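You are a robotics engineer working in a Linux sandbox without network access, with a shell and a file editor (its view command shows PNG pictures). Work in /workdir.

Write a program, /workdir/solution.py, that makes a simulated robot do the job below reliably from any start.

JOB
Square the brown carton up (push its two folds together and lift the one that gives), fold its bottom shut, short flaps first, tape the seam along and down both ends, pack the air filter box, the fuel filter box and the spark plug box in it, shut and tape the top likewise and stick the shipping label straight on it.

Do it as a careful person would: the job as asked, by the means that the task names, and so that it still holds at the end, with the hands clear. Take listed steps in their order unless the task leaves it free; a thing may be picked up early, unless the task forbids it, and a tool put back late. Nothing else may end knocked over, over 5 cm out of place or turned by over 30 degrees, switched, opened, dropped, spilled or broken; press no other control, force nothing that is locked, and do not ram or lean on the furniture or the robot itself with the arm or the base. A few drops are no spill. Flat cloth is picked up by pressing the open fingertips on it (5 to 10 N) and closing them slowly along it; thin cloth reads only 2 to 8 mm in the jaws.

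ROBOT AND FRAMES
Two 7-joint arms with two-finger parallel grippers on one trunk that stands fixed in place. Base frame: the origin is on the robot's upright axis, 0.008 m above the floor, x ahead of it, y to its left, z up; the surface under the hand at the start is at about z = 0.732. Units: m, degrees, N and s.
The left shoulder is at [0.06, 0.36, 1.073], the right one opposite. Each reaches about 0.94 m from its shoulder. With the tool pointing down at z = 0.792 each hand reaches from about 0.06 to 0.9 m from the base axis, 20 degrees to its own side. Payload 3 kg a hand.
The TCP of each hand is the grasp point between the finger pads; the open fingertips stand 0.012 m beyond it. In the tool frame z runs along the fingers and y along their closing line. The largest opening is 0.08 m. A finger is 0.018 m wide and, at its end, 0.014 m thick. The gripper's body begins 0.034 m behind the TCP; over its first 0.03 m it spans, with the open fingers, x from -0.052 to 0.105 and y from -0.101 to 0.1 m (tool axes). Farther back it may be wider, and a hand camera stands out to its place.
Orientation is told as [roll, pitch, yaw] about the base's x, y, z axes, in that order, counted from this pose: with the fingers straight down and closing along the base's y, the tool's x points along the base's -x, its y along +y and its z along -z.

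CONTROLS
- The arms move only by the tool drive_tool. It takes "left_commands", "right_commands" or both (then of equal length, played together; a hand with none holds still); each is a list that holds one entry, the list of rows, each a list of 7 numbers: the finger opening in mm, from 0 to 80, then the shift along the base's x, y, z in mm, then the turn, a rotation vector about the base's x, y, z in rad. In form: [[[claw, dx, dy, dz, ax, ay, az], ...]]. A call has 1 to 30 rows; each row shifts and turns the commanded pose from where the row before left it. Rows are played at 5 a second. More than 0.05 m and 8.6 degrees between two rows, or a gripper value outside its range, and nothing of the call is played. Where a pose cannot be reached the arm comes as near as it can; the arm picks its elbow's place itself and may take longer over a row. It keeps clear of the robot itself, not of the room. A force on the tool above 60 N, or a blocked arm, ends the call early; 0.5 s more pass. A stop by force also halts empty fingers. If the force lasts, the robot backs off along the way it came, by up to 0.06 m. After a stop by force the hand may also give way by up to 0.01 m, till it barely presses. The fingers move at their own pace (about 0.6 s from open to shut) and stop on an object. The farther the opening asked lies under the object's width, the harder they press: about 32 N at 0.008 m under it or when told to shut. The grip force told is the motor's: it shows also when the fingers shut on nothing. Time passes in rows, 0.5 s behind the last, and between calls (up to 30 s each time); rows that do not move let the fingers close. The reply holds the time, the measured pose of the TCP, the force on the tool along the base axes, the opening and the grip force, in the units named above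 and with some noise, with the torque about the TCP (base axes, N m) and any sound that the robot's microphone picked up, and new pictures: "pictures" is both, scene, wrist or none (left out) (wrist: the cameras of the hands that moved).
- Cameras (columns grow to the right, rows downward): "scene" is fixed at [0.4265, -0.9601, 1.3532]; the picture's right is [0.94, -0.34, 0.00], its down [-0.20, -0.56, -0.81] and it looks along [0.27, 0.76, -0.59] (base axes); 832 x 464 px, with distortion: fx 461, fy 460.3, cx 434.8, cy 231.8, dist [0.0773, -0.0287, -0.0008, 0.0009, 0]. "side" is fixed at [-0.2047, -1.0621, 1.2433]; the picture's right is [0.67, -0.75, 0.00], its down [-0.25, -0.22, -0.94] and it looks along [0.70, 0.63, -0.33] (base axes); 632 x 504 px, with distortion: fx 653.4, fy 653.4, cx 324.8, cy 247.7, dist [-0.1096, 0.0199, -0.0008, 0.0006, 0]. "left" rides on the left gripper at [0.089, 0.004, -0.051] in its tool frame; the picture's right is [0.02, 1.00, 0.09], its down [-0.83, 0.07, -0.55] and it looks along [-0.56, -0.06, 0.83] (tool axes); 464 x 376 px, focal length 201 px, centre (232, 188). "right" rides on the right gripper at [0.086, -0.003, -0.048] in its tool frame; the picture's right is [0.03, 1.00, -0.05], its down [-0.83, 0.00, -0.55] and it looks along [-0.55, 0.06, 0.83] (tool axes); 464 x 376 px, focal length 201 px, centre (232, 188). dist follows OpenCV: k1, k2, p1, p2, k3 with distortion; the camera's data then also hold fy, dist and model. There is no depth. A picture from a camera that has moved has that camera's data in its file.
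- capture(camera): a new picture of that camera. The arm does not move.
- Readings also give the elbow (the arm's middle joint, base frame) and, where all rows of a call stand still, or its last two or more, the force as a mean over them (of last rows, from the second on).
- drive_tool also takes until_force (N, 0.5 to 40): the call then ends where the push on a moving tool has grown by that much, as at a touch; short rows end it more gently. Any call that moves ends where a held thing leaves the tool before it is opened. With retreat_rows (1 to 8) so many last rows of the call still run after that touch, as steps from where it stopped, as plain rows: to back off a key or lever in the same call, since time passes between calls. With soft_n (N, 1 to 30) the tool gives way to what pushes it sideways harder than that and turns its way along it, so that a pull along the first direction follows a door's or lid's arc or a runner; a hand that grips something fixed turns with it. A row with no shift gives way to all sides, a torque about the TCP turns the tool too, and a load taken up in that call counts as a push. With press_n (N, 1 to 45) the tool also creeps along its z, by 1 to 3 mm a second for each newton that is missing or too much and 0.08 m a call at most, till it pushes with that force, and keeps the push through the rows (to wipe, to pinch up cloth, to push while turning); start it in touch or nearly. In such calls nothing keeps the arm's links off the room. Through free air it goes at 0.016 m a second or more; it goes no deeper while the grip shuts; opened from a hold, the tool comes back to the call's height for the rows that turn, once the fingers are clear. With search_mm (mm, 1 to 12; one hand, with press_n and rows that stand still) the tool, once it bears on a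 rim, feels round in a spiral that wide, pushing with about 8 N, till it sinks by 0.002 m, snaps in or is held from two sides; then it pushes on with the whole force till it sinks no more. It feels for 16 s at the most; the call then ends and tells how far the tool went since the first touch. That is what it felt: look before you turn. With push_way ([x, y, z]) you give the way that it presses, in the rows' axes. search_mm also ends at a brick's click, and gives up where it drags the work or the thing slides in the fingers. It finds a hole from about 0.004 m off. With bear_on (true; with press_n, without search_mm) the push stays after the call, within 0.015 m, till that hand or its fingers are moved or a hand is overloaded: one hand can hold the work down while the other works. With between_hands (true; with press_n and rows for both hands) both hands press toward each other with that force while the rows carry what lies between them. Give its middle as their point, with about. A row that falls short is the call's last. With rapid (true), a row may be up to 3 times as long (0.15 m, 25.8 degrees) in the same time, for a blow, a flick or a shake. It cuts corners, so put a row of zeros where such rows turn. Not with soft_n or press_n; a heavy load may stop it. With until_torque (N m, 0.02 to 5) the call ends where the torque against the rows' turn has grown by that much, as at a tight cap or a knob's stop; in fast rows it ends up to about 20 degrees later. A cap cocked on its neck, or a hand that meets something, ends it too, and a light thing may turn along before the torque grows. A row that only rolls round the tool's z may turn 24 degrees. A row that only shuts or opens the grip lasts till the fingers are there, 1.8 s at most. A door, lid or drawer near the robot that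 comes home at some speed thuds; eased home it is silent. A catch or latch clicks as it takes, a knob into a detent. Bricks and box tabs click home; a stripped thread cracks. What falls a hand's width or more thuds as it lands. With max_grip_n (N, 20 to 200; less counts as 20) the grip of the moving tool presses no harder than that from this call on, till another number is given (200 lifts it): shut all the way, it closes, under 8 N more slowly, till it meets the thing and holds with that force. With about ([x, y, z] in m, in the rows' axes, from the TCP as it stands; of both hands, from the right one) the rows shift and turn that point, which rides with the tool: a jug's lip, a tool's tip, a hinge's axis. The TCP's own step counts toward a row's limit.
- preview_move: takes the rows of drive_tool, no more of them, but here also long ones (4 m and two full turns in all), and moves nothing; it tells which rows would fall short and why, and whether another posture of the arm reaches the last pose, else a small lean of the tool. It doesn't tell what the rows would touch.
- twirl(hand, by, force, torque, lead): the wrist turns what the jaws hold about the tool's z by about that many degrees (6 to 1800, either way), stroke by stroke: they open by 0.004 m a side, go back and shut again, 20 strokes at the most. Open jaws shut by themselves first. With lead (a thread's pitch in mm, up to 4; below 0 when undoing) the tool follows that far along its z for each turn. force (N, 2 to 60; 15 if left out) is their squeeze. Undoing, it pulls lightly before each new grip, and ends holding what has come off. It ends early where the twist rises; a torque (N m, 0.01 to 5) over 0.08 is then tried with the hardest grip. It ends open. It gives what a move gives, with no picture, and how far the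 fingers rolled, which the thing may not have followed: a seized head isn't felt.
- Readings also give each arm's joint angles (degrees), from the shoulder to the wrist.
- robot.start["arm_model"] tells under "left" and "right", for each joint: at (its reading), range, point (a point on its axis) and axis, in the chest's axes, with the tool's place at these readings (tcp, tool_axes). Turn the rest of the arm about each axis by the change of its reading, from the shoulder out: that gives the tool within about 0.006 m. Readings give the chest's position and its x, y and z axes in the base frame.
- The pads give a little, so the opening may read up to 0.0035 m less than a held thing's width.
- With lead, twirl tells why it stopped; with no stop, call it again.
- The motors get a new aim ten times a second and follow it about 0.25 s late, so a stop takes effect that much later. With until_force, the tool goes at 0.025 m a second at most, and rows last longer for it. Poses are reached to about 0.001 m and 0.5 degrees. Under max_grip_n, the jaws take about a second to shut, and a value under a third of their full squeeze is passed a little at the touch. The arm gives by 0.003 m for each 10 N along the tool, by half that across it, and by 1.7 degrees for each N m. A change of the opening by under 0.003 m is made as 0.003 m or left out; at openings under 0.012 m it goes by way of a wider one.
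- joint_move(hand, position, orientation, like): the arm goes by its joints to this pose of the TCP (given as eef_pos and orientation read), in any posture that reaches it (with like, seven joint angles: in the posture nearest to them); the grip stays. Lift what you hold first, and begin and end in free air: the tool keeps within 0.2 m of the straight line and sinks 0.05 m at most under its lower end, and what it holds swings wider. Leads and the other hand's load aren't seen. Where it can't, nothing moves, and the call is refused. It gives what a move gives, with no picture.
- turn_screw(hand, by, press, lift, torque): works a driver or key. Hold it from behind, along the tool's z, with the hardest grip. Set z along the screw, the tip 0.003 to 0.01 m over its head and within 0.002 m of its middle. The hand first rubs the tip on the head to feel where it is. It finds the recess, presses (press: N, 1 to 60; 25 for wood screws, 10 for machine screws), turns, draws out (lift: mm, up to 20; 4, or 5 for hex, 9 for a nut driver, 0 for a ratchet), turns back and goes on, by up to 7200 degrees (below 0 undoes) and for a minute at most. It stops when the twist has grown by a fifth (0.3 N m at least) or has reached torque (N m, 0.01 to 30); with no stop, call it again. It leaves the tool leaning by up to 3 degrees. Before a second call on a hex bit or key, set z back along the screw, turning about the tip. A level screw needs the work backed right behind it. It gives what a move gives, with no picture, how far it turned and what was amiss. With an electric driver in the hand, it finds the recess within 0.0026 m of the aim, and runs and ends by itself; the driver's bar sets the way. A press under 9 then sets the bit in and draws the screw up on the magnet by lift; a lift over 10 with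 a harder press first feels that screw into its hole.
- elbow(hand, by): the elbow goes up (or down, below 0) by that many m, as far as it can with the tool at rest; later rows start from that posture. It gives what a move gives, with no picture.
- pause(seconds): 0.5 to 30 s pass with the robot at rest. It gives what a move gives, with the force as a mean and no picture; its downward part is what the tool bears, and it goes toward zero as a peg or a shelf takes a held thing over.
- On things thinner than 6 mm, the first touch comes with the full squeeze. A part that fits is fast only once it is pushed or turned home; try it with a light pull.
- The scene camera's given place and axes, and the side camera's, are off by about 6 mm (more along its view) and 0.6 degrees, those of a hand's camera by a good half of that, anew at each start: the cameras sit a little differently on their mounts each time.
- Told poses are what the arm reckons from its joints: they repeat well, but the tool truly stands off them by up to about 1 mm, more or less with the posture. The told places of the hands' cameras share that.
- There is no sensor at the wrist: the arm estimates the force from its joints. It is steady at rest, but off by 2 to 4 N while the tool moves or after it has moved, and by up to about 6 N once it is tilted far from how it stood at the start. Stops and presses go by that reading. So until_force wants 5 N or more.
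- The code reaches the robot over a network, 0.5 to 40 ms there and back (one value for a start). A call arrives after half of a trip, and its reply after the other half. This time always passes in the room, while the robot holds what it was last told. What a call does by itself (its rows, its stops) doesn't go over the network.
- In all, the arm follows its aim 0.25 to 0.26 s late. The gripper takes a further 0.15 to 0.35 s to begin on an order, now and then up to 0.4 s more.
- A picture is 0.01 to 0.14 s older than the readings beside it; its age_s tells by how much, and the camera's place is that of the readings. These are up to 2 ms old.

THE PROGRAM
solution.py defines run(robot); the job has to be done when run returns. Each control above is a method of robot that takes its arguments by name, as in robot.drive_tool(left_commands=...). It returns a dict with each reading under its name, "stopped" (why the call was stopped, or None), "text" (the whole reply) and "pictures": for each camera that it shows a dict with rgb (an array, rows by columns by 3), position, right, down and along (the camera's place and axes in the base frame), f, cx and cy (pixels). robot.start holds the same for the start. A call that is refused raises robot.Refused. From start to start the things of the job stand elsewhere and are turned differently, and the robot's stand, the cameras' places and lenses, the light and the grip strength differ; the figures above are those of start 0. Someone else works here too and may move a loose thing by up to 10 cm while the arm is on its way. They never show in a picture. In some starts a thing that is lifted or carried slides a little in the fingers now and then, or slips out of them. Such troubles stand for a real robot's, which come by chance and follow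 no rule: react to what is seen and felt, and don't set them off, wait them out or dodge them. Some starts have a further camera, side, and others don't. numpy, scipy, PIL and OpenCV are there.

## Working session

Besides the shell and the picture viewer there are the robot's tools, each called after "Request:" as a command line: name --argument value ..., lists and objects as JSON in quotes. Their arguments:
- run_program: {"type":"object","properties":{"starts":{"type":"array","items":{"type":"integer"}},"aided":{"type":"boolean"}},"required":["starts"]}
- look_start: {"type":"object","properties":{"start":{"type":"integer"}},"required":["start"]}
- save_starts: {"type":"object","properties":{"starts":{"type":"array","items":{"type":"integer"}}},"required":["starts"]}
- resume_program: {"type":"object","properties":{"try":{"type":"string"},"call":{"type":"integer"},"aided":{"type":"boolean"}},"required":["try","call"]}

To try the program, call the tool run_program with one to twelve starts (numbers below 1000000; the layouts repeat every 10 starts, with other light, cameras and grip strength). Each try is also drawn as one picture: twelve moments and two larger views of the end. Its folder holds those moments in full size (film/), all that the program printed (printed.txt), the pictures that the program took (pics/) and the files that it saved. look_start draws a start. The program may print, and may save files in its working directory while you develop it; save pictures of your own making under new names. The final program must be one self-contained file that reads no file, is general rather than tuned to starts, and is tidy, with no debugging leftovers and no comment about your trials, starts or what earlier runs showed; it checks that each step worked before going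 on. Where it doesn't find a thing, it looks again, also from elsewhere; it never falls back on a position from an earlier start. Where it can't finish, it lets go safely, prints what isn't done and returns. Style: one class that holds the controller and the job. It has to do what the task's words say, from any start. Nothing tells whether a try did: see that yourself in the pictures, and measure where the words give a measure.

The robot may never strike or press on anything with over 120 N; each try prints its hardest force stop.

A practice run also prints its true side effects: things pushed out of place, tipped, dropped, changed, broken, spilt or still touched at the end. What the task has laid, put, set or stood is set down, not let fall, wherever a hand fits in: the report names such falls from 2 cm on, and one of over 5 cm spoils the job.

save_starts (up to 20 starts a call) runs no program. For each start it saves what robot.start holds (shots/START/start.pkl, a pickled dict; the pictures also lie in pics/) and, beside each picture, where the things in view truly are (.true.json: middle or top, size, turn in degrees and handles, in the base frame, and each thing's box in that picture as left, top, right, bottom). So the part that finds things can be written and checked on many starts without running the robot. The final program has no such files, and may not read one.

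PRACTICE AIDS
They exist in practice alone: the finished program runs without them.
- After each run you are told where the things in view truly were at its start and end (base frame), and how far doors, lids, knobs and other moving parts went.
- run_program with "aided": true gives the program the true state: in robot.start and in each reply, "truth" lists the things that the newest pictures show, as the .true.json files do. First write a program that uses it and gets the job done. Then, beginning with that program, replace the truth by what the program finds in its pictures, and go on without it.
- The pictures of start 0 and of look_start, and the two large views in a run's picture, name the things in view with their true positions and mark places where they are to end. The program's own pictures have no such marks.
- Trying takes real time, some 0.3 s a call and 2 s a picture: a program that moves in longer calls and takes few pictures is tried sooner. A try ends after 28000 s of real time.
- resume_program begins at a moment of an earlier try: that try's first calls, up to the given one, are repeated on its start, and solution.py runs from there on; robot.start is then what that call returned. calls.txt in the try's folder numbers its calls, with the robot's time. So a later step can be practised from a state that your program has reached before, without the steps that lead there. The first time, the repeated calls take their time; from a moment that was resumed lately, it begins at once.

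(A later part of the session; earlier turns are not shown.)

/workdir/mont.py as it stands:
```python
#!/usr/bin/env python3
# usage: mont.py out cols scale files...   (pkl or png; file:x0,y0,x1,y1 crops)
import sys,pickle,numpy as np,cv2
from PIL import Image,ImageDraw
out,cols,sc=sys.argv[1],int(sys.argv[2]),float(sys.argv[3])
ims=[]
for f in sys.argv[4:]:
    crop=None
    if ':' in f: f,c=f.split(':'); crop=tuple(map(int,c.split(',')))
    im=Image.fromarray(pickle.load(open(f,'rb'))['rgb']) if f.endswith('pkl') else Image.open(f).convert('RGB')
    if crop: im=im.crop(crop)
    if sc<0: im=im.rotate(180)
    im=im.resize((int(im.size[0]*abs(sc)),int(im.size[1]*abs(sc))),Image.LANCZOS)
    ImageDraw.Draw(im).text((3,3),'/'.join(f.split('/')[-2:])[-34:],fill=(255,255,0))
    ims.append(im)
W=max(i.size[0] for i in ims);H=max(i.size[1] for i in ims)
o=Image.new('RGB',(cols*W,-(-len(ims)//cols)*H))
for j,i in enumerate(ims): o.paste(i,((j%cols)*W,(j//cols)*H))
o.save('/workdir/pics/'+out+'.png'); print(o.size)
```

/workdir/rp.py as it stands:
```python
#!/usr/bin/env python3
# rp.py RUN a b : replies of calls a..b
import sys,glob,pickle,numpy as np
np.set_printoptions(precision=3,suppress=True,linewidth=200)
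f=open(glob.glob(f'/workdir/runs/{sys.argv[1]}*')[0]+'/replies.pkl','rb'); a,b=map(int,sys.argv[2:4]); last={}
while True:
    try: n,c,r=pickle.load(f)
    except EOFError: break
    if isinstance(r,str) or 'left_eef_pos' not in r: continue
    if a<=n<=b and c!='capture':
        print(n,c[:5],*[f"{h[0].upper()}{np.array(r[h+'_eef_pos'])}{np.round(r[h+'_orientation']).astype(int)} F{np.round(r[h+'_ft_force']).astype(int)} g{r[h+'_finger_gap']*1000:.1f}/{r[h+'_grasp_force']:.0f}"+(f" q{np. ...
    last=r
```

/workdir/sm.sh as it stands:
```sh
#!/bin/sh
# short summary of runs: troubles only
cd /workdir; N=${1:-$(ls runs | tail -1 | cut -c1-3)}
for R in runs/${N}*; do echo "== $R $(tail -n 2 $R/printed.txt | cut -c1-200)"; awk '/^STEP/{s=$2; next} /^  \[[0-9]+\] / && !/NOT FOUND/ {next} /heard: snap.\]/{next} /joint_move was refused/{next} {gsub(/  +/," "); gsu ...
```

View /workdir/runs/064_start23/film.png

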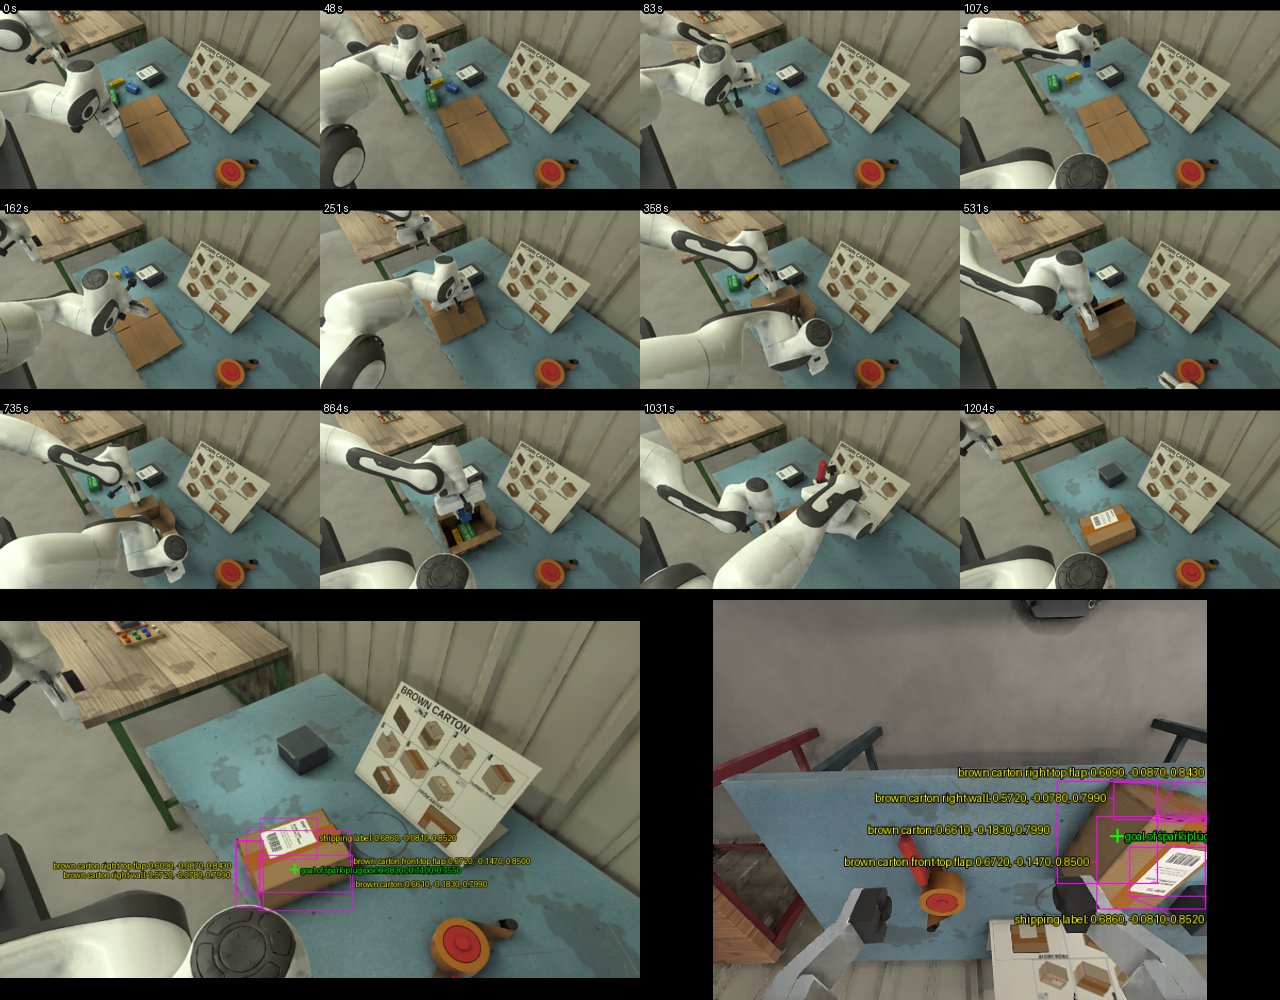

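```bash
cd /workdir && ./rp.py 064_start25 376 384 q; ./rp.py 064_start25 403 409; cat dev/off.py; cat dev/ed.py; ./mont.py a 3 1 runs/071_start25/pics/463_left.png runs/071_start25/pics/489_left.png runs/064_start25/v410.pkl
```

```text
376 drive L[0.581 0.329 0.803][  0  27 -66] F[ 2  1 -3] g57.3/18 q[ 11  29  -2 120 -28  50 -35] R[ 0.451 -0.421  1.04 ][0 0 0] F[ 0 -1  0] g80.0/0 q[ -7 -25  -2 149  -1  56  -8] 
377 drive L[0.582 0.329 0.98 ][  0  27 -66] F[ 0 -1 -1] g57.3/17 q[ 11  10   0 118 -24  69 -44] 
378 drive L[ 0.667 -0.029  0.959][ 0 27 72] F[2 2 0] g57.3/18 q[25 35  3 87 30 57 83] 
380 drive L[ 0.667 -0.028  0.959][ 0 27 72] F[2 2 0] g57.3/17 q[25 35  3 87 30 57 83] 
381 drive L[ 0.672 -0.029  0.813][ 2 27 73] F[ 2  1 -1] g57.3/20 q[24 50  4 83 33 48 77] stopped in row 17 (left hand): the force on the to
382 drive L[ 0.678 -0.011  0.869][ 2 27 74] F[ 0 -1 -1] g57.3/20 q[23 44  3 85 31 53 79] 
383 drive R[ 0.45 -0.42  1.1 ][0 0 0] F[ 1 -2  0] g80.0/0 q[ -7 -28  -1 143  -1  66  -8] 
384 drive L[ 0.679 -0.011  0.98 ][ 2 27 74] F[ 1  0 -2] g57.3/20 q[23 35  2 83 29 63 84] 
403 drive L[ 0.667 -0.027  0.958][ 0 27 72] F[ 1 -1 -2] g57.3/19 R[ 0.45 -0.42  1.04][0 0 0] F[-1 -3 -2] g80.0/0 
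405 drive L[ 0.67  -0.025  0.959][ 0 27 73] F[ 1 -2 -1] g57.3/19 
406 drive L[ 0.675 -0.026  0.791][ 2 27 74] F[2 0 0] g57.3/19 
407 drive L[ 0.675 -0.026  0.791][ 2 27 74] F[2 0 0] g69.4/0 
408 drive L[ 0.675 -0.026  0.835][ 2 27 74] F[ 2 -1 -1] g69.4/0 
409 drive L[ 0.67  -0.024  0.959][ 0 27 72] F[2 0 0] g80.0/0 
import glob,pickle,json,sys,time,types
exec(''.join(open(f).read() for f in sorted(glob.glob('/workdir/src/*.py'))))
np.set_printoptions(precision=3,suppress=True,linewidth=170)
def save(n,im): cv2.imwrite(f'/workdir/pics/{n}.png',np.ascontiguousarray(im[...,::-1]))
def packer(s=0): return CartonPacker(types.SimpleNamespace(start=pickle.load(open(f'/workdir/shots/{s}/start.pkl','rb'))))
def draw(view,boxes,colour,im=None,k=2):
    im=cv2.resize(view['rgb'],None,fx=k,fy=k,interpolation=cv2.INTER_CUBIC) if im is None else im
    for b in boxes:
        for a,c in EDGES:
            P=b[0]+np.array([a,c])*b[2]@b[1].T
            if ((P-view['camera'][0])@view['camera'][1][:,2]).min()>0.01:
                p=((project(view,P)+0.5)*k-0.5).round().astype(int); cv2.line(im,p[0].tolist(),p[1].tolist(),(255,0,255),1)
    if colour:
        for p in outline_matches(view,boxes,colour,3)[2]: cv2.circle(im,((p+0.5)*k-0.5).round().astype(int).tolist(),1,(0,255,0),-1)
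    return im
def sheet(ims,cols):
    ims=list(ims)+[0*ims[0]]*(-len(ims)%cols); return np.vstack([np.hstack(ims[i:i+cols]) for i in range(0,len(ims),cols)])
T=pickle.load(open('/workdir/dev/truth.pkl','rb'))
def old_views(s):
    j=packer(s); V=[]
    for h in HANDS:
        p0=j.robot.start['pictures'][h]; j.mount[h]=within(inverse(j.pose(h)),(p0['position'],aim(p0['along'],p0['right'])))
        p=pickle.load(open(f'/workdir/runs/003_start{s}/{h[0]}.pkl','rb')); told=(p['position'],aim(p['along'],p['right']))
        V.append(j.developed(dict(p,hand=h,told=told,tool=within(told,inverse(j.mount[h])),gap=0.08,other=np.radians([-60,-20,0,90,0,90,0]))))
    j.table=T[s]['brown carton']['foot_top_z'][0]
    return j,V
def true_pose(th,n):
    t=th.get({'carton':'brown carton','gun':'red tape gun','label':'shipping label','board':'leaflet'}.get(n,n))
    return t and [*(t['handles'][0] if n=='gun' else t['centre'])[:2],t['yaw']+90*(n in('label','board'))]
def state(run,step):
    j=CartonPacker.__new__(CartonPacker); j.dir=glob.glob(f'/workdir/runs/{run}*')[0]; j.__dict__.update(pickle.load(open(f'{j.dir}/step{step}.pkl','rb'))); return j
def vw(j,n): return j.developed(pickle.load(open(f'{j.dir}/v{n}.pkl','rb')))
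import glob
def sub(a,b,n=1):
    fs=[f for f in sorted(glob.glob('/workdir/src/*.py')) if a in open(f).read()]
    assert len(fs)==1,(fs,a); s=open(fs[0]).read(); assert n==0 or s.count(a)==1,(s.count(a),a); open(fs[0],'w').write(s.replace(a,b))
def redef(name,text):
    """replace a function or method by new text ('' deletes it)"""
    import re
    for f in sorted(glob.glob('/workdir/src/*.py')):
        L=open(f).read().split('\n')
        for i,l in enumerate(L):
            m=re.match(r'( *)def '+name+r'\(',l)
            if m and len(m[1])<=4:
                k=i+1
                while k<len(L) and (not L[k].strip() or len(L[k])-len(L[k].lstrip())>len(m[1])): k+=1
                if text:
                    while not L[k-1].strip(): k-=1
                open(f,'w').write('\n'.join(L[:i]+(text.strip('\n').split('\n') if text else [])+L[k:])); return
    raise KeyError(name)
(1392, 376)
```

View /workdir/pics/a.png

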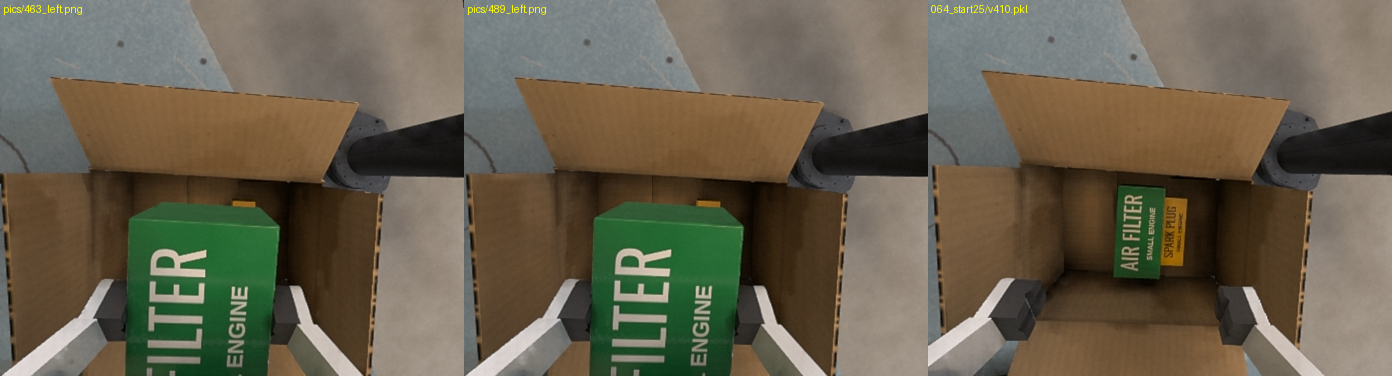

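```bash
cd /workdir && for r in runs/06[5-9]* runs/070*; do echo "== $r"; grep -v '^  \[' $r/log.txt | cut -c1-260 | head -14; done 2>/dev/null | head -120; ./rp.py 064_start20 15 70 | cut -c1-150 | head -40
```

```text
== runs/065_start20
46.0>47.3/0.2 t223.6 | 43.0>42.5/0.0 t225.4 heard: crack | 40.0>39.4/0.5 t226.8 | 39.7>39.4/0.1 t228.4 | 39.4>39.4/0.2 t230.1 | 39.2>39.4/0.0 t231.7 | 39.0>38.8/0.5 t233.3 | 38.8>38.8/0.3 t234.9 | 38.6>38.4/0.7 t236.5 | 38.4>38.4/0.7 t238.1 | 38.2>38.4/0.6 t23
39.0>39.1/0.1 t256.6 | 38.5>38.1/0.6 t258.2 | 38.0>38.4/0.0 t260.1 | 37.5>37.7/0.5 t261.7 | 36.0>35.7/0.3 t263.2 | 35.0>35.4/0.1 t264.8 | 34.0>34.3/0.0 t267.6 | 33.0>33.7/0.7 t269.3 | 32.0>32.6/0.7 t270.9 | 31.0>30.6/0.1 t272.6 | 
== runs/066_start20
73.0>73.8/0.0  | 58.0>57.8/0.1  | 54.0>54.1/0.1  | 53.0>53.0/0.4  | 52.5>53.0/0.0  | 52.0>52.0/0.4  | 51.6>52.0/0.2  | 51.2>51.0/0.5  | 50.8>50.3/0.1  | 50.4>50.0/0.0  | 50.0>50.0/0.1  | 50.0>50.0/0.0  | 
== runs/067_start20
73.0>73.8/0.0  | 58.0>57.8/0.1  | 54.0>54.1/0.1  | 50.0>50.7/2.9  | 50.0>50.7/2.7  | [([0.628, -0.12, 0.776], 0)]
pause 0.0507 2.8
[([0.628, -0.12, 0.776], 0)]
50.0>50.7/2.2  | 49.5>42.8/10.7 heard: crack stopped in row 4 (left hand): the held thing left the tool; the commanded pose is now the measured one | 49.0>48.6/0.0  | 48.5>48.6/0.0  | 48.0>47.6/0.2  | 48.0>47.6/0.1  | [([0.628, -0.12, 0.751], 0)]
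pause 0.0476 0.1
[([0.628, -0.12, 0.751], 0)]
48.0>47.6/0.0  | 47.0>46.6/0.2  | 47.0>46.6/0.1  | [([0.628, -0.12, 0.751], 0)]
47.0>46.6/0.1  | 46.0>45.6/0.1  | 46.0>45.6/0.1  | [([0.628, -0.12, 0.751], 0)]
46.0>45.6/0.1  | 45.0>44.5/0.1  | 45.0>44.5/0.0  | [([0.628, -0.12, 0.751], 0)]
45.0>44.5/0.0  | 44.0>43.9/1.0  | 44.0>43.9/1.0  | [([0.627, -0.12, 0.775], 0)]
44.0>43.9/1.2  | 70.0>69.7/0.1  | 70.0>69.7/0.0  | 70.0>69.7/0.1  | 47.0>46.9/0.1  | 47.0>46.9/0.0  | [([0.628, -0.12, 0.751], 0)]
47.0>46.9/0.1  | 70.0>69.7/0.1  | 
== runs/068_start21
(50.3, 16.4)

free 20 4: -0.3 -0.5 1.4 -0.4 1.4 1.2 1.1 0.9 -0.1 -0.2 1.5 1.3 
box: 51.6>51.1/0.7 51.4>51.1/0.1 51.2>51.1/0.1 51.0>51.1/0.0 50.8>51.1/0.1 50.6>50.7/2.9 50.4>50.3/14.0 50.2>48.8/49.1 50.0>49.9/1.2 49.8>49.9/0.1 49.6>49.9/0.0 49.4>49.9/4.5 49.2>49.9/5.5 49.0>48.8/0.1 48.8>49.1/2.6 48.6>49.1/5.1 
free 20 12: 0.1 -0.1 -0.2 -0.4 0.6 0.4 0.3 0.1 -0.1 -0.2 -0.4 -0.6 
box: 51.6>50.7/0.0 51.4>50.7/0.1 51.2>52.6/0.1 51.0>51.1/0.0 50.8>50.3/0.2 50.6>52.3/0.0 50.4>49.5/0.4 50.2>49.5/0.0 50.0>51.5/0.0 49.8>49.1/3.6 49.6>49.5/0.1 49.4>49.1/3.3 49.2>49.1/4.4 49.0>49.1/5.6 48.8>49.1/6.2 48.6>50.3/0.1 
free 200 4: 0.1 -0.1 -0.2 -0.4 0.6 0.4 0.3 0.1 -0.1 -0.2 0.4 0.2 
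box: 51.6>51.1/0.0 51.4>51.1/0.0 51.2>51.1/0.1 51.0>51.1/0.1 50.8>51.1/0.0 50.6>50.3/0.0 50.4>50.3/0.1 50.2>50.3/0.0 50.0>50.3/0.0 49.8>50.3/0.2 49.6>49.5/1.6 49.4>49.5/0.6 49.2>49.5/0.2 49.0>48.0/50.8 48.8>48.8/14.6 48.6>48.0/52.6 
free 200 12: -0.3 -0.5 0.6 0.4 0.2 0.0 -0.1 -0.3 0.3 0.2 -0.0 -0.2 
box: 51.6>51.9/0.1 51.4>51.9/0.0 51.2>50.7/0.0 51.0>50.7/0.1 50.8>50.7/0.0 50.6>50.7/0.1 50.4>50.7/0.0 50.2>49.9/0.0 50.0>49.9/0.1 49.8>49.9/0.1 49.6>49.9/0.0 49.4>49.9/0.1 49.2>49.1/1.0 49.0>49.1/0.2 48.8>49.1/0.1 48.6>48.8/4.5 
same: 57.7 57.7 57.7 57.7 57.7 57.7 57.7 57.7 57.7 57.7 57.7 57.7 
small: 69.7>69.8 69.4>69.8 69.1>69.8 68.8>69.8 68.5>69.8 68.2>69.8 67.9>69.8 67.6>67.1 67.3>67.1 67.0>67.1 66.7>67.1 66.4>67.1 66.1>67.1 65.8>67.1 65.5>67.1 65.2>67.1 64.9>67.1 64.6>64.0 64.3>64.0 64.0>64.0 63.7>64.0 63.4>64.0 63.1>64.0 62.8>64.0 62.5>64.0 62.
== runs/069_start21

 20: 50.3/16 50.3/16 50.3/17 50.3/17 50.3/17 65.5/0 
 24: 50.3/22 50.3/22 50.3/23 50.3/22 50.3/23 65.1/0 
 28: 49.9/29 49.9/29 49.9/29 49.9/28 49.9/28 65.1/0 
 33: 49.9/29 49.9/29 49.9/28 49.9/29 49.9/29 65.1/0 
 40: 49.9/35 49.9/35 49.9/35 49.9/36 49.9/35 64.7/0 
 50: 49.5/46 49.5/46 49.5/46 49.5/46 49.5/46 64.7/0 
 200: 46.8/56 46.8/57 46.8/57 46.8/57 46.8/56 64.7/0 
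== runs/070_start20

 20: 0.7/0 0.7/0 0.7/0 
 24: 0.0/27 0.0/27 0.0/27 
 30: 0.0/26 0.0/27 0.0/27 
 200: 0.0/27 0.0/27 0.0/26 
 20: 42.2/18 heard: crack 31.3/18 26.2/17 
 24: 24.8/20 24.8/20 24.8/20 
 30: 24.5/31 24.5/31 24.5/30 
 200: 24.5/34 24.5/34 24.5/34 
== runs/070_start30

 20: 0.9/0 0.9/0 0.9/0 
 24: 0.0/30 0.0/31 0.0/31 
 30: 0.0/0 0.0/0 0.0/0 
 200: 0.0/35 0.0/34 0.0/35 
 20: 50.3/18 50.3/17 50.3/17 
 24: 50.2/22 50.2/21 50.2/21 
 30: 48.6/24 48.6/24 48.6/24 
 200: 41.4/41 heard: crack 40.7/37 40.7/37 
== runs/070_start40

 20: 0.0/6 0.0/6 0.0/6 
 24: 0.0/27 0.0/27 0.0/27 
 30: 0.0/0 0.0/0 0.0/0 
 200: 0.0/46 0.0/46 0.0/46 
 20: 48.2/13 48.2/12 48.2/13 
 24: 44.4/17 heard: crack 41.8/19 40.8/19 
 30: 38.0/22 35.0/24 35.0/25 
 200: 23.8/67 23.8/67 23.8/67 
15 joint L[0.587 0.361 1.07 ][  5  32 177] F[-1  2  0] g79.9/0 R[ 0.591 -0.274  1.067][   0   34 -173] F[-1 -1  2] g79.9/0 
17 joint L[ 0.589 -0.     0.782][  0   0 -60] F[2 2 1] g79.9/0 
18 drive L[ 0.589 -0.     0.782][  0   0 -60] F[2 2 1] g15.0/0 
19 drive L[0.588 0.001 0.745][  0   0 -60] F[0 2 2] g15.3/0 stopped in row 15 (left hand): the force on the to
20 drive 
21 drive L[ 0.588 -0.     0.803][  0   0 -60] F[ 1  1 -1] g15.0/0 
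22 joint L[0.552 0.011 0.996][  8 -25 -65] F[0 1 1] g15.0/0 
23 drive L[0.552 0.011 0.996][  8 -25 -65] F[0 2 0] g79.9/0 
25 joint R[ 0.56  -0.248  0.991][  2 -22  58] F[0 0 3] g79.9/0 
27 joint L[ 0.625 -0.139  0.856][ 0 27 70] F[1 1 1] g79.9/0 
29 drive L[ 0.631 -0.131  0.796][ 0 27 72] F[0 1 0] g73.8/0 
30 drive L[ 0.631 -0.131  0.766][ 0 27 72] F[-1  2  2] g73.8/0 
31 drive L[ 0.631 -0.131  0.767][ 0 27 72] F[2 1 1] g41.1/16 
32 drive L[ 0.631 -0.131  0.766][ 0 27 72] F[0 1 1] g61.5/0 
33 drive L[ 0.636 -0.113  0.822][ 0 27 72] F[1 1 0] g61.5/0 
34 drive R[ 0.553 -0.262  1.048][  2 -22  58] F[0 2 2] g79.9/0 
35 joint L[0.565 0.012 0.996][  8 -25 -64] F[ 0  2 -1] g61.5/0 
36 drive L[0.565 0.012 0.996][  8 -25 -64] F[ 0  2 -1] g79.6/0 
38 joint R[ 0.572 -0.247  0.991][  2 -22  59] F[-1  0  2] g79.9/0 
40 joint L[ 0.632 -0.124  0.868][   0    0 -109] F[0 2 1] g79.6/0 
42 drive L[ 0.63  -0.121  0.811][   0    0 -108] F[0 0 1] g59.5/0 
43 drive L[ 0.631 -0.122  0.781][   0    0 -108] F[0 2 1] g59.5/0 
44 drive L[ 0.631 -0.122  0.78 ][   0    0 -108] F[0 2 1] g34.3/15 
45 drive L[ 0.63  -0.121  0.805][   0    0 -108] F[0 2 0] g29.6/17 
46 drive L[ 0.63  -0.121  0.891][   0    0 -108] F[ 0  2 -1] g26.5/17 
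47 drive L[0.78  0.144 0.893][  44    0 -109] F[0 3 0] g23.8/19 
48 drive L[0.78  0.143 0.81 ][  44    0 -109] F[0 3 1] g23.8/18 
49 drive L[0.78  0.143 0.779][  44    0 -109] F[1 4 1] g23.8/18 
50 drive L[0.78  0.144 0.779][  44    0 -109] F[1 4 1] g79.9/0 
51 drive L[0.763 0.149 0.87 ][  44    0 -109] F[ 0  3 -1] g79.9/0 
53 joint L[0.709 0.272 1.003][  8 -25 -64] F[0 2 0] g79.9/0 
55 joint R[0.717 0.013 0.998][  2 -22  58] F[ 0 -1  1] g79.9/0 
57 joint R[ 0.599 -0.568  1.068][ -6  33 152] F[0 0 3] g79.9/0 
59 joint L[0.595 0.093 1.071][ -1  30 147] F[0 4 0] g79.9/0 
61 joint L[0.587 0.361 1.07 ][  5  32 177] F[1 3 0] g79.9/0 
63 joint R[ 0.591 -0.275  1.066][   1   34 -173] F[0 0 2] g79.9/0 
65 joint L[0.783 0.144 0.867][   0    0 -103] F[0 2 0] g79.9/0 
67 drive L[0.785 0.15  0.805][   0    0 -109] F[1 0 1] g55.1/0 
68 drive L[0.785 0.15  0.775][   0    0 -109] F[-1  1  1] g55.1/0 
69 drive L[0.785 0.149 0.775][   0    0 -109] F[-1  1  1] g0.0/0 
```

```bash
cd /workdir && tail -22 runs/068_start21/solution.py | cut -c1-220; echo; tail -16 runs/067_start20/solution.py | cut -c1-220; echo; tail -20 runs/070_start20/solution.py | cut -c1-220
```

```text
def run(robot):
    out = open('log.txt', 'w')
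    def ask(w, hold=1, **k):
        r = robot.drive_tool(right_commands=[[[float(w), 0, 0, 0, 0, 0, 0]] * (1 + hold)], **k)
        return r['right_finger_gap'] * 1000, r['right_grasp_force']
    print(ask(0, 2, max_grip_n=20), file=out)
    for limit in (20, 200):
      ask(70, max_grip_n=limit)
      for back in (4, 12):
        print('\nfree', limit, back, file=out, end=': ')
        for w in np.arange(58, 60, 0.17):
            ask(w + back); print(f'{ask(w)[0] - w:.1f}', end=' ', file=out)
        print('\nbox', file=out, end=': ')
        for w in np.arange(51.6, 48.5, -0.2):
            ask(w + back + 2); g, f = ask(w); print(f'{w:.1f}>{g:.1f}/{f:.1f}', end=' ', file=out, flush=True)
    print('\nsame', file=out, end=': ')
    for i in range(12):
        ask(64); print(f'{ask(58)[0]:.1f}', end=' ', file=out)
    print('\nsmall', file=out, end=': ')
    ask(70)
    for w in np.arange(69.7, 62, -0.3): print(f'{w:.1f}>{ask(w)[0]:.1f}', end=' ', file=out)
    ask(70)

        r = robot.drive_tool(left_commands=[[[w, dx, dy, dz, 0, 0, 0] for w in ws + ws[-1:] * hold]], max_grip_n=20)
        print(f"{ws[-1]:.1f}>{r['left_finger_gap']*1000:.1f}/{r['left_grasp_force']:.1f}", *[l for l in r['text'].splitlines() if 'heard' in l], r['stopped'] or '', end=' | ', file=out, flush=True)
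    def look():
        r = robot.capture(camera='left'); print([(t['centre'], t['tilt']) for t in r['truth'] if t['name'][:3] == 'air'], file=out, flush=True)
    ask(73, hold=0, dx=-5.5, dy=1.8)
    for w in (58, 54): ask(w)
    ask(50)
    ask(50, dz=5, hold=4); look()
    r = robot.pause(seconds=30); print('pause', r['left_finger_gap'], r['left_grasp_force'], file=out); look()
    ask(50, dz=-5, hold=4)
    for w in (49.5, 49, 48.5, 48): ask(w + 3.6, w + 3.6, w)
    ask(48, dz=5, hold=4); look()
    r = robot.pause(seconds=30); print('pause', r['left_finger_gap'], r['left_grasp_force'], file=out); look()
    ask(48, dz=-5, hold=4)
    for w in (47, 46, 45, 44): ask(w + 3.6, w + 3.6, w); ask(w, dz=5, hold=4); look(); ask(w, dz=-5, hold=4)
    ask(70); ask(70, dz=20, hold=3); robot.capture(camera='left'); ask(70, dz=-20, hold=3); ask(47); ask(47, dz=5, hold=4); look(); ask(47, dz=-5, hold=4); ask(70)

import numpy as np
def run(robot):
    out = open('log.txt', 'w')
    def show(r): print(f"{r['left_finger_gap'] * 1000:.1f}/{r['left_grasp_force']:.0f}", *[l for l in r['text'].splitlines() if 'heard' in l], end=' ', file=out, flush=True)
    def ask(w, hold=1, dz=0, **k): return robot.drive_tool(left_commands=[[[float(w), 0, 0, dz, 0, 0, 0]] * (1 + hold)], **k)
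    for p, yaw in (([0.693, 0.0, 0.752], -103), ([0.63, -0.12, 0.763], -107)):
        robot.joint_move(hand='left', position=[p[0], p[1], p[2] + 0.09], orientation=[0, 0, yaw]); ask(80, 2, -30)
        for limit in (20, 24, 30, 200):
            print('\n', limit, file=out, end=': ')
            show(ask(0, 2, max_grip_n=limit))
            for i in range(2): show(robot.pause(seconds=1.5))
            ask(80)
        ask(80, 2, 30)
```

```bash
cd /workdir && cat dev/c1.py; cat dev/p1.py; ./sm.sh 064 30 | cut -c1-260
```

```text
exec(open('/workdir/dev/off.py').read())
def dist(a,b): return (np.linalg.norm(a[:,None,:3]-b[:,:3],axis=-1)-a[:,None,3]-b[:,3]).min()
SPOTS=((0.635,-0.135,-10),(0.687,-0.037,-17.5),(0.665,0.037,-15),(0.62,-0.162,-2.5),(0.665,-0.175,-15))
def check(paths,spots=SPOTS):
  for P in spots:
    p=placed(level_frame(*P,0.74),paths); Q={h:easiest(h,p[h]) for h in HANDS}
    D=[dist(a,b) for a,b in zip(*[arm_spheres(h,Q[h][0]) for h in HANDS])]
    print(P,'D',(np.array(D)*1000).round(),'sL',Q['left'][1].round(1),'sR',Q['right'][1].round(1))
if __name__=='__main__':
  for m in (ON_FLAPS,LID): check(short_flap_paths(m,[(0,0.1,0.01)]+[(a, np.interp(a, (0, 90), (0.05, 0.03)), 0) for a in range(0,161,20)]))
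exec(open('/workdir/dev/off.py').read())
W=pickle.load(open('/workdir/dev/worlds.pkl','rb'))
def world(s):
    j=packer(s); w=W[s]; j.table=w['table']; j.table_edges=w['table_edges']
    for n,f in w['frames'].items():
        p=place_of(f)
        if n=='label': p[2]=wrap(p[2],0,180); n='feeder'
        if n=='board' and p[0]<0.8: p[0]=1.0
        j.note(n,level_frame(*p,j.table),w.get('forms',{}).get(n))
    return j
def top(j,extra=()):
    im=np.full((300,560,3),255,np.uint8); px=lambda p:(int((0.55-p[1])*350),int((1.2-p[0])*350))
    for c in j.swept:
        h=c[2]-j.table-0.06
        if h<c[3]: cv2.circle(im,px(c),int(350*np.sqrt(c[3]**2-max(h,0)**2)),(225,225,225),-1)
    for n,o in j.table_edges: t=np.cross(Z,n); cv2.line(im,px(n*o-2*t),px(n*o+2*t),(0,0,255),1)
    def box(b,c): cv2.polylines(im,[cv2.convexHull(np.array([px(p) for p in corners(b)]))],True,c,1)
    for b in extra: box(b,(180,180,0))
    for n,B in j.boxes.items():
        for b in (B if n!='carton' else [within(j.frames[n],FLAT_CARTON)]): box(b,(0,0,0))
    box(within(j.squaring_place,FLAT_CARTON),(255,0,0)); box(within(j.work_place,block((LENGTH,WIDTH,0))),(0,160,0))
    return im
if __name__=='__main__':
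    ims=[]
    for s in map(int,sys.argv[1:] or range(10)):
        j=world(s); t0=time.time(); j.choose_places(); t1=time.time()
        print(s,'work',np.round(place_of(j.work_place),3),round(j.burden(j.work_place,*closing_work())[0],2),'sq',np.round(np.subtract(place_of(j.squaring_place),place_of(j.frames['carton'])),3),round(j.burden(j.squaring_place,*squaring_work())[0],2),round(t1-t0),end=' | ')
        old=[]
        for n in (*GOODS,'gun'):
            a=j.awkwardness(n,j.frames[n])
            if a>0.6:
                old+=j.boxes[n]; j.note(n,j.parking_place(n)); print(n[:3],round(a,1),'->',round(j.awkwardness(n,j.frames[n]),1),end=' ')
        print(round(time.time()-t1)); ims.append(top(j,old))
    save('o',sheet(ims,3))
== runs/064_start20 
0: [8] fuel f v[2, 4, 6, 8] [0.49, 0.0] NOT FOUND
1:park: the fingers missed the air filter box
1: [52] air fi v[52] [0.34, 0.24, 0.56, 0.06] NOT FOUND
1: [56] air fi v[54, 56] [0.55, 0.38, 0.75, 0.0] NOT FOUND
1:park: the fingers missed the air filter box
1: [77] air fi v[75, 77] [0.6, 0.7, 0.8, 0.0] NOT FOUND
1:park: the fingers missed the air filter box
1: [98] air fi v[96, 98] [0.58, 0.69, 0.69, 0.0] NOT FOUND
1:park: the fingers missed the air filter box
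1:make_room: the fingers missed the air filter box
1: [127] drive_tool F6 ['heard: crack']
1: [135] fuel f v[135] [0.5, 0.5, 0.31] NOT FOUND
1:park: the fingers met something over the spark plug box
1:park: the fingers met something over the spark plug box
1:park: the fingers met something over the spark plug box
1:park: the fingers met something over the spark plug box
1:make_room: the fingers met something over the spark plug box
1:RuntimeError: the fingers met something over the spark plug box
== runs/064_start21 
5: [124] drive_tool F3 ['left hand OOR: row 6 (row 6: joint 7 at its end (1 is at the shoulder); short by 0.018 m and 1.0 degrees)']
5:stand_on_flaps: the left hand fell short of its aim
5: [125] drive_tool F3 ['left hand OOR: row 3 (row 3: joint 7 at its end (1 is at the shoulder); short by 0.012 m and 1.0 degrees)']
7: [164] drive_tool F2 ['left hand OOR: row 15 (row 15: the arm would meet the other arm; short by 0.008 m and 1.0 degrees)']
7:fold_short_flaps: the left hand fell short of its aim
7: [165] drive_tool F2 ['left hand OOR: row 1 (row 1: the arm would meet the other arm; short by 0.013 m and 0.0 degrees)']
7: [176] drive_tool F2 ['left hand OOR: row 15 (row 15: the arm would meet the other arm; short by 0.005 m and 0.0 degrees)']
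7:fold_short_flaps: the left hand fell short of its aim
7: [177] drive_tool F3 ['left hand OOR: row 1 (row 1: the arm would meet the other arm; short by 0.015 m and 0.0 degrees)']
7:RuntimeError: the left hand fell short of its aim
== runs/064_start23 
5: [137] drive_tool F3 ['right hand OOR: row 5 (row 5: joint 7 at its end (1 is at the shoulder); short by 0.026 m and 0.0 degrees)']
5:stand_on_flaps: the right hand fell short of its aim
5: [139] drive_tool F3 ['right hand OOR: row 1 (row 1: joint 7 at its end (1 is at the shoulder); short by 0.009 m and 0.0 degrees)']
9: [215] drive_tool F23 ['right hand OOR: row 3 (row 3: the arm is stretched; short by 0.004 m and 3.0 degrees)']
9:tape_seam: the right hand fell short of its aim
17: [429] drive_tool F20 ['heard: snap, rip, rip']
21:END (call 500, t 1204, cpu 25)
== runs/064_start25 
13:pack: the air filter box met something on its way in
17: [481] drive_tool F24 ['heard: snap, rip, snap, rip, rip']
21:END (call 563, t 1347, cpu 38)
```

```bash
cd /workdir && ./rp.py 064_start21 118 130 q | cut -c1-260; echo; ./rp.py 064_start23 133 143 q | cut -c1-260; echo; ./rp.py 064_start21 162 164 q | cut -c1-260; python3 dev/c1.py
```

```text
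118 drive L[ 0.736 -0.069  0.818][-66  68  18] F[-2  2  2] g60.1/0 q[ 25  71  -9  62 102  77  29] R[ 0.644 -0.334  1.07 ][  4 -26  62] F[-1  0  0] g80.0/0 q[ -2   3  -2 117  30  56 -84] 
119 joint R[ 0.696 -0.379  0.905][ 66  68 -33] F[-2  3  0] g80.0/0 q[-23  43   3  98  76  88  19] 
120 drive R[ 0.696 -0.379  0.818][ 67  68 -32] F[-1  2  0] g60.1/0 q[-23  54   4  92  75  86  14] 
121 drive L[ 0.734 -0.099  0.818][-66  68  18] F[ 0 16  3] g60.1/0 q[ 27  73  -8  58 102  74  30] R[ 0.701 -0.35   0.818][ 66  68 -33] F[ -2 -12   1] g60.1/0 q[-21  53   5  94  77  83  14] 
122 drive L[ 0.652 -0.062  0.913][ 87  20 178] F[-4 18  0] g60.1/0 q[ 25  44  -4  97 107  76 108] R[ 0.683 -0.314  0.913][ -87   20 -164] F[  1 -13  -1] g60.1/0 q[-17  54   3  79  64 108 113] 
123 drive L[ 0.645 -0.033  0.869][ 87  20 178] F[-2  4  2] g60.1/0 q[ 22  48  -4  98 106  79 104] R[ 0.686 -0.342  0.869][ -87   20 -163] F[0 2 1] g60.1/0 q[-19  62   2  71  62 110 112] 
124 drive L[ 0.645 -0.032  1.088][ 87  20 178] F[-2  0  3] g60.1/0 q[ -6  26  30 105  92  64 119] 
125 drive L[ 0.644 -0.012  1.098][ 88  21 178] F[-3  0  1] g60.1/0 q[-10  25  32 107  90  65 119] 
126 drive R[ 0.697 -0.381  0.89 ][ -86   20 -163] F[-1  1  0] g60.1/0 q[-22  64   2  64  62 115 116] 
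127 joint L[ 0.599 -0.059  1.105][  0 -21 -62] F[-3  1 -1] g60.1/0 q[ 25  13  12 103   8  46 -30] 
128 drive L[ 0.599 -0.059  1.105][  0 -21 -62] F[-2  0 -2] g80.0/0 q[ 25  13  12 103   8  46 -30] 
130 joint R[ 0.601 -0.317  1.118][  4 -26  62] F[-2  0  0] g60.1/0 q[-13  -6  10 122  30  60 -80] 

133 drive L[0.645 0.042 1.027][ 87  20 178] F[-3 -2  0] g60.1/0 q[  5  26   8 110  94  77 114] R[ 0.686 -0.269  0.871][ -87   20 -163] F[-3  2  1] g59.8/0 q[ -2  59 -14  77  77 112 109] 
134 joint L[0.603 0.015 1.104][  0 -18 -64] F[-1  0  0] g60.1/0 q[ 19   8  12 109  11  49 -39] 
135 drive L[0.604 0.015 1.104][  0 -18 -64] F[-1  1  0] g80.1/0 q[ 19   8  12 109  11  49 -39] 
137 drive R[ 0.685 -0.268  1.043][ -87   20 -163] F[-3  1  0] g59.8/0 q[ 13  46 -35  84  89 125 119] 
138 drive L[0.598 0.027 1.162][  0 -18 -64] F[-2 -1  0] g80.1/0 q[ 18   4  12 105  11  56 -39] R[ 0.685 -0.268  1.042][ -87   20 -163] F[-3  1  1] g59.8/0 q[ 13  46 -35  84  89 125 119] 
139 drive R[ 0.686 -0.271  1.045][ -87   20 -163] F[-3  1 -1] g59.8/0 q[ 14  46 -37  84  90 126 119] 
140 joint L[0.604 0.015 1.105][  0 -18 -64] F[-1 -1  0] g80.1/0 q[ 19   8  12 109  11  49 -39] 
142 joint R[ 0.597 -0.242  1.115][ -3 -24  66] F[-2 -2 -2] g59.8/0 q[ 18  -8 -10 127  23  49 -71] 
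143 drive R[ 0.597 -0.242  1.115][ -3 -24  66] F[-2 -2 -2] g79.9/0 q[ 18  -8 -10 127  23  49 -71] 

162 drive L[ 0.582 -0.167  0.909][  0 -22 -12] F[ 5 -2  4] g28.9/0 q[ 46  37   0  95 -23  32  51] R[ 0.759 -0.205  0.906][  0 -10 168] F[-5  4  3] g28.9/0 q[   9   46    3   72    2   70 -157] 
163 pause 
164 drive L[ 0.584 -0.168  0.998][  0 -29 -12] F[ 0 -2  0] g28.9/0 q[ 50  29  -4  97 -26  33  54] R[ 0.757 -0.206  1.015][  0   4 168] F[-1  1  0] g28.9/0 q[  13   30    0   86   -2   61 -154] 
(0.635, -0.135, -10) D [29. 34. 25. 32. 36. 36. 19. 40. 35. 31.] sL [0. 0. 0. 0. 0. 0. 0. 0. 0. 0.] sR [0. 0. 0. 0. 0. 0. 0. 0. 0. 0.]
(0.687, -0.037, -17.5) D [58. 49. 36. 37. 38. 44. 56. 46. 42. 42.] sL [0. 0. 0. 0. 0. 0. 0. 0. 0. 0.] sR [0.  0.  0.  0.  0.  0.  0.  0.  0.  0.3]
(0.665, 0.037, -15) D [390.  47.  39.  39.  40.  45.  46.  51.  47. 397.] sL [0. 0. 0. 0. 0. 0. 0. 0. 0. 0.] sR [inf 0.  0.  0.  0.  0.  0.  0.  0.5 inf]
(0.62, -0.162, -2.5) D [13. 18. 11.  6.  1. -1. -4.  5. 23. 20.] sL [0. 0. 0. 0. 0. 0. 0. 0. 0. 0.] sR [0. 0. 0. 0. 0. 0. 0. 0. 0. 0.]
(0.665, -0.175, -15) D [26. 31. 30. 28. 32. 40. 49. 38. 30. 25.] sL [0. 0. 0. 0. 0. 0. 0. 0. 0. 0.] sR [0. 0. 0. 0. 0. 0. 0. 0. 0. 0.]
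(0.635, -0.135, -10) D [43. 47. 46. 28. 20.  9.  5. 19. 42. 40.] sL [0. 0. 0. 0. 0. 0. 0. 0. 0. 0.] sR [0. 0. 0. 0. 0. 0. 0. 0. 0. 0.]
(0.687, -0.037, -17.5) D [63. 54. 47. 44. 45. 42. 22. 51. 47. 45.] sL [0. 0. 0. 0. 0. 0. 0. 0. 0. 0.] sR [0.  0.  0.  0.  0.  0.  0.  0.  0.  0.3]
(0.665, 0.037, -15) D [ 65.  57.  50.  46.  31.  52.  34.  19.  46. 399.] sL [0. 0. 0. 0. 0. 0. 0. 0. 0. 0.] sR [0.1 0.  0.  0.  0.  0.  0.  0.  0.4 inf]
(0.62, -0.162, -2.5) D [33. 21.  9. -1. -6. -8. -4. -7. 11. 31.] sL [0. 0. 0. 0. 0. 0. 0. 0. 0. 0.] sR [0. 0. 0. 0. 0. 0. 0. 0. 0. 0.]
(0.665, -0.175, -15) D [47. 44. 44. 44. 43. 36. 29. 48. 46. 40.] sL [0. 0. 0. 0. 0. 0. 0. 0. 0. 0.] sR [0. 0. 0. 0. 0. 0. 0. 0. 0. 0.]
```

```bash
cd /workdir && time python3 dev/p1.py
```

```text
0 work [ 0.628 -0.162 -2.5  ] 1.27 sq [-0.036  0.1   23.769] 0.16 1 | spa 12.6 -> 0.0 air 19.1 -> 0.0 fue 14.1 -> 0.0 gun 4.0 -> 0.0 4
1 work [  0.658  -0.175 -12.5  ] 0.48 sq [-0.108  0.159 11.882] 0.03 1 | spa 13.4 -> 0.0 air 19.1 -> 0.0 fue 10.4 -> 0.0 4
2 work [  0.695  -0.087 -17.5  ] 0.52 sq [-0.036  0.046  6.595] 0.1 1 | spa 1.8 -> 0.0 air 17.5 -> 0.0 fue 11.7 -> 0.0 gun 4.0 -> 0.0 3
3 work [  0.672  -0.113 -12.5  ] 0.44 sq [-0.055  0.016  5.553] 0.04 1 | spa 1.2 -> 0.0 air 19.1 -> 0.0 fue 14.2 -> 0.0 1
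4 work [ 0.657 -0.012 -7.5  ] 0.47 sq [-0.024  0.056  4.556] 0.11 1 | air 15.8 -> 0.0 fue 12.8 -> 0.0 2
5 work [  0.68   -0.037 -12.5  ] 1.44 sq [ -0.023   0.097 -10.016] 0.02 1 | spa 8.2 -> 0.0 air 16.3 -> 0.0 fue 6.2 -> 0.0 gun 4.0 -> 0.0 3
6 work [  0.65   -0.088 -10.   ] 0.45 sq [-0.032  0.028  1.893] 0.04 1 | spa 8.6 -> 0.0 fue 6.5 -> 0.0 2
7 work [ 0.657 -0.013 -7.5  ] 1.31 sq [-0.038  0.001 -1.5  ] 0.03 1 | spa 4.0 -> 0.0 air 19.1 -> 0.0 gun 4.0 -> 0.0 1
8 work [  0.642  -0.088 -15.   ] 0.23 sq [ 0.01   0.156 -0.189] 0.04 1 | spa 15.0 -> 0.0 air 19.1 -> 0.0 fue 4.0 -> 0.0 5
9 work [ 0.657 -0.087 -7.5  ] 0.58 sq [-0.072  0.028 -4.403] 0.04 1 | spa 13.2 -> 0.0 air 18.3 -> 0.0 fue 4.0 -> 0.0 2
real	0m35.385s
user	0m35.396s
sys	0m0.096s
```

View /workdir/pics/o.png

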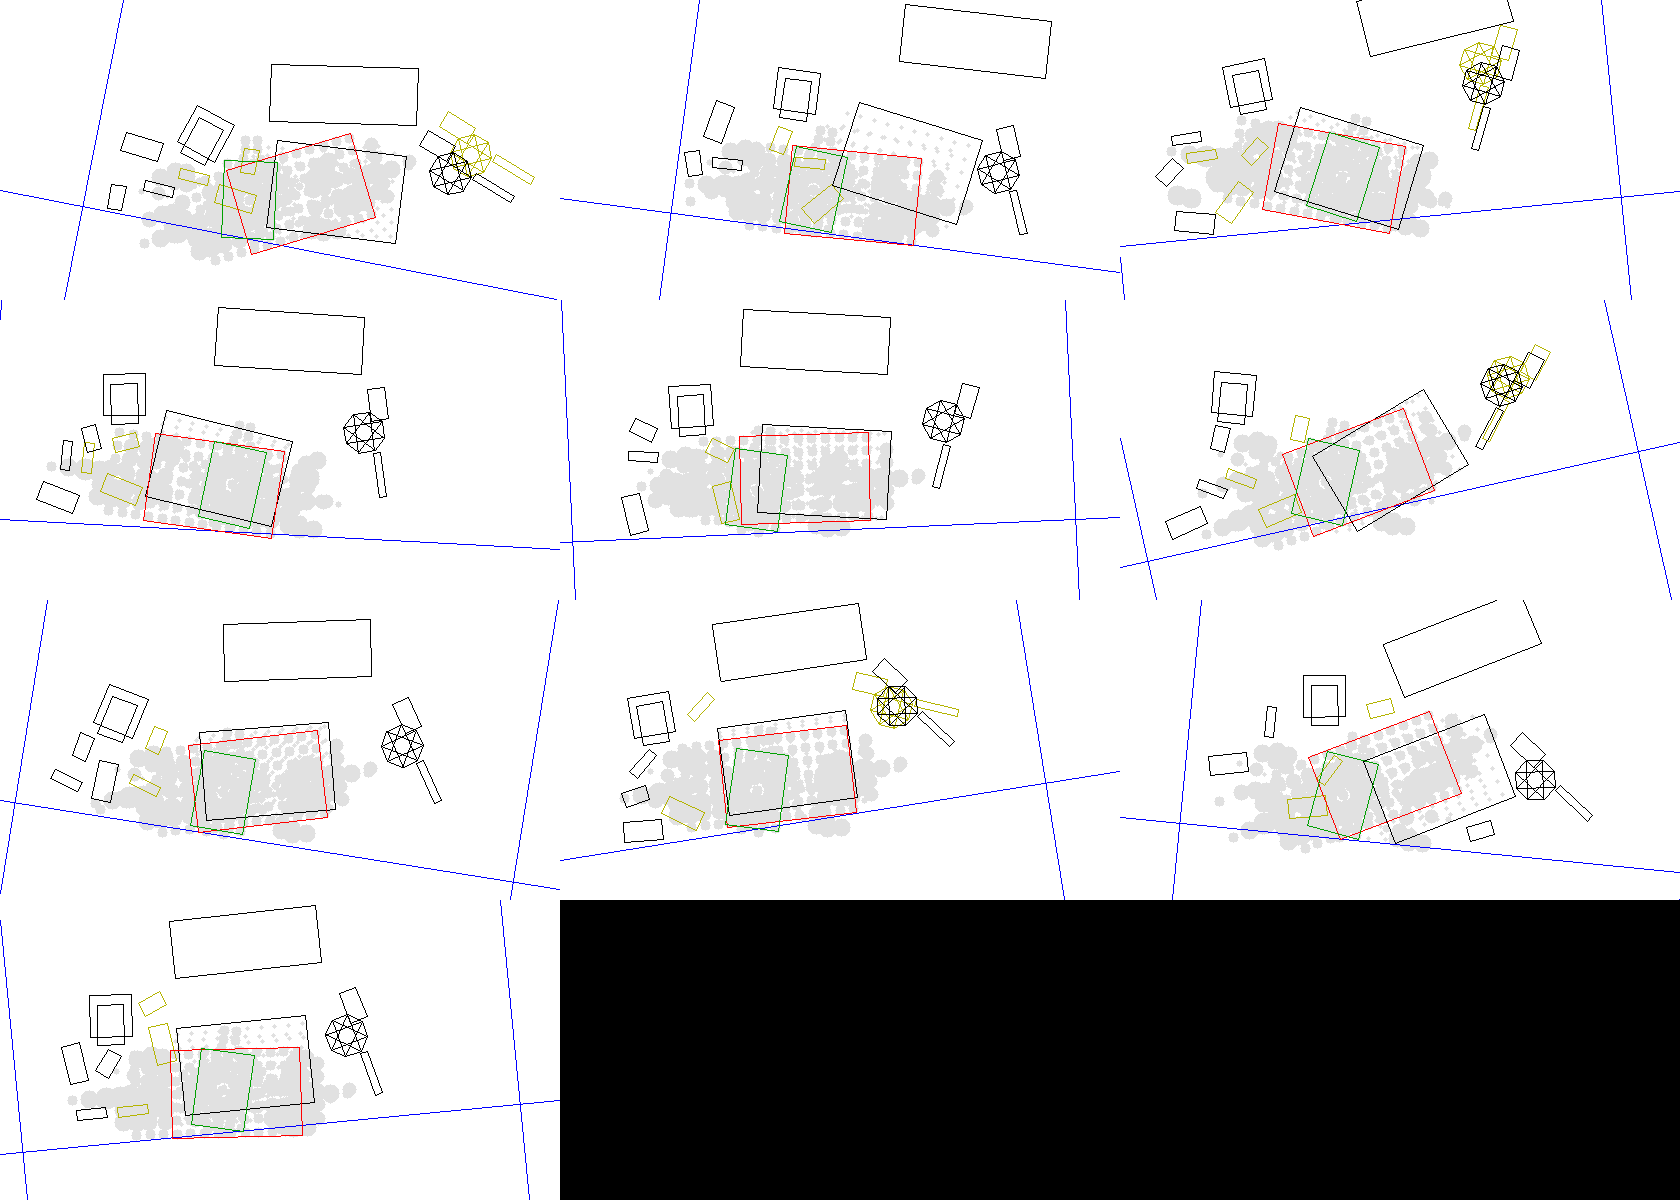

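```bash
cd /workdir && ./mont.py a 3 1 runs/064_start20/v28.pkl runs/064_start20/v52.pkl runs/064_start20/v66.pkl; ./rp.py 064_start20 118 135 | cut -c1-140
```

```text
(1392, 376)
118 drive L[ 0.669 -0.038  0.995][  8 -25 -64] F[-1  2  1] g79.9/0 R[ 0.546 -0.278  1.173][   1   34 -174] F[-2  0  2] g79.9/0 
120 joint R[ 0.675 -0.297  0.99 ][  2 -22  58] F[-2  0  3] g79.9/0 
122 joint L[0.45 0.42 1.04][0 0 0] F[0 2 0] g79.9/0 
123 joint R[ 0.753 -0.166  0.855][-17  26 163] F[-2 -1  1] g79.9/0 
125 drive R[ 0.757 -0.166  0.795][-17  26 162] F[-2  0  3] g64.9/0 
126 drive R[ 0.757 -0.166  0.765][-17  26 162] F[ 1 -1  4] g64.9/0 
127 drive R[ 0.758 -0.167  0.767][-16  26 162] F[ 1 -1  6] g30.9/14  heard: crack
128 drive R[ 0.758 -0.166  0.79 ][-17  26 162] F[-1  0  1] g24.8/16 
129 drive R[ 0.757 -0.166  0.892][-16  26 162] F[-1  1  2] g21.8/19 
130 drive R[0.7   0.142 0.852][  0  27 171] F[-1  1  2] g19.0/17 
131 drive R[0.701 0.142 0.795][  0  27 171] F[-2 -2  2] g19.0/18 
132 drive R[0.7   0.141 0.764][  0  27 171] F[-1  0  1] g19.0/17 
133 drive R[0.7   0.141 0.764][  0  27 171] F[-1 -1  2] g64.6/0 
134 drive R[0.689 0.143 0.855][  0  27 171] F[0 1 2] g79.6/0 
```

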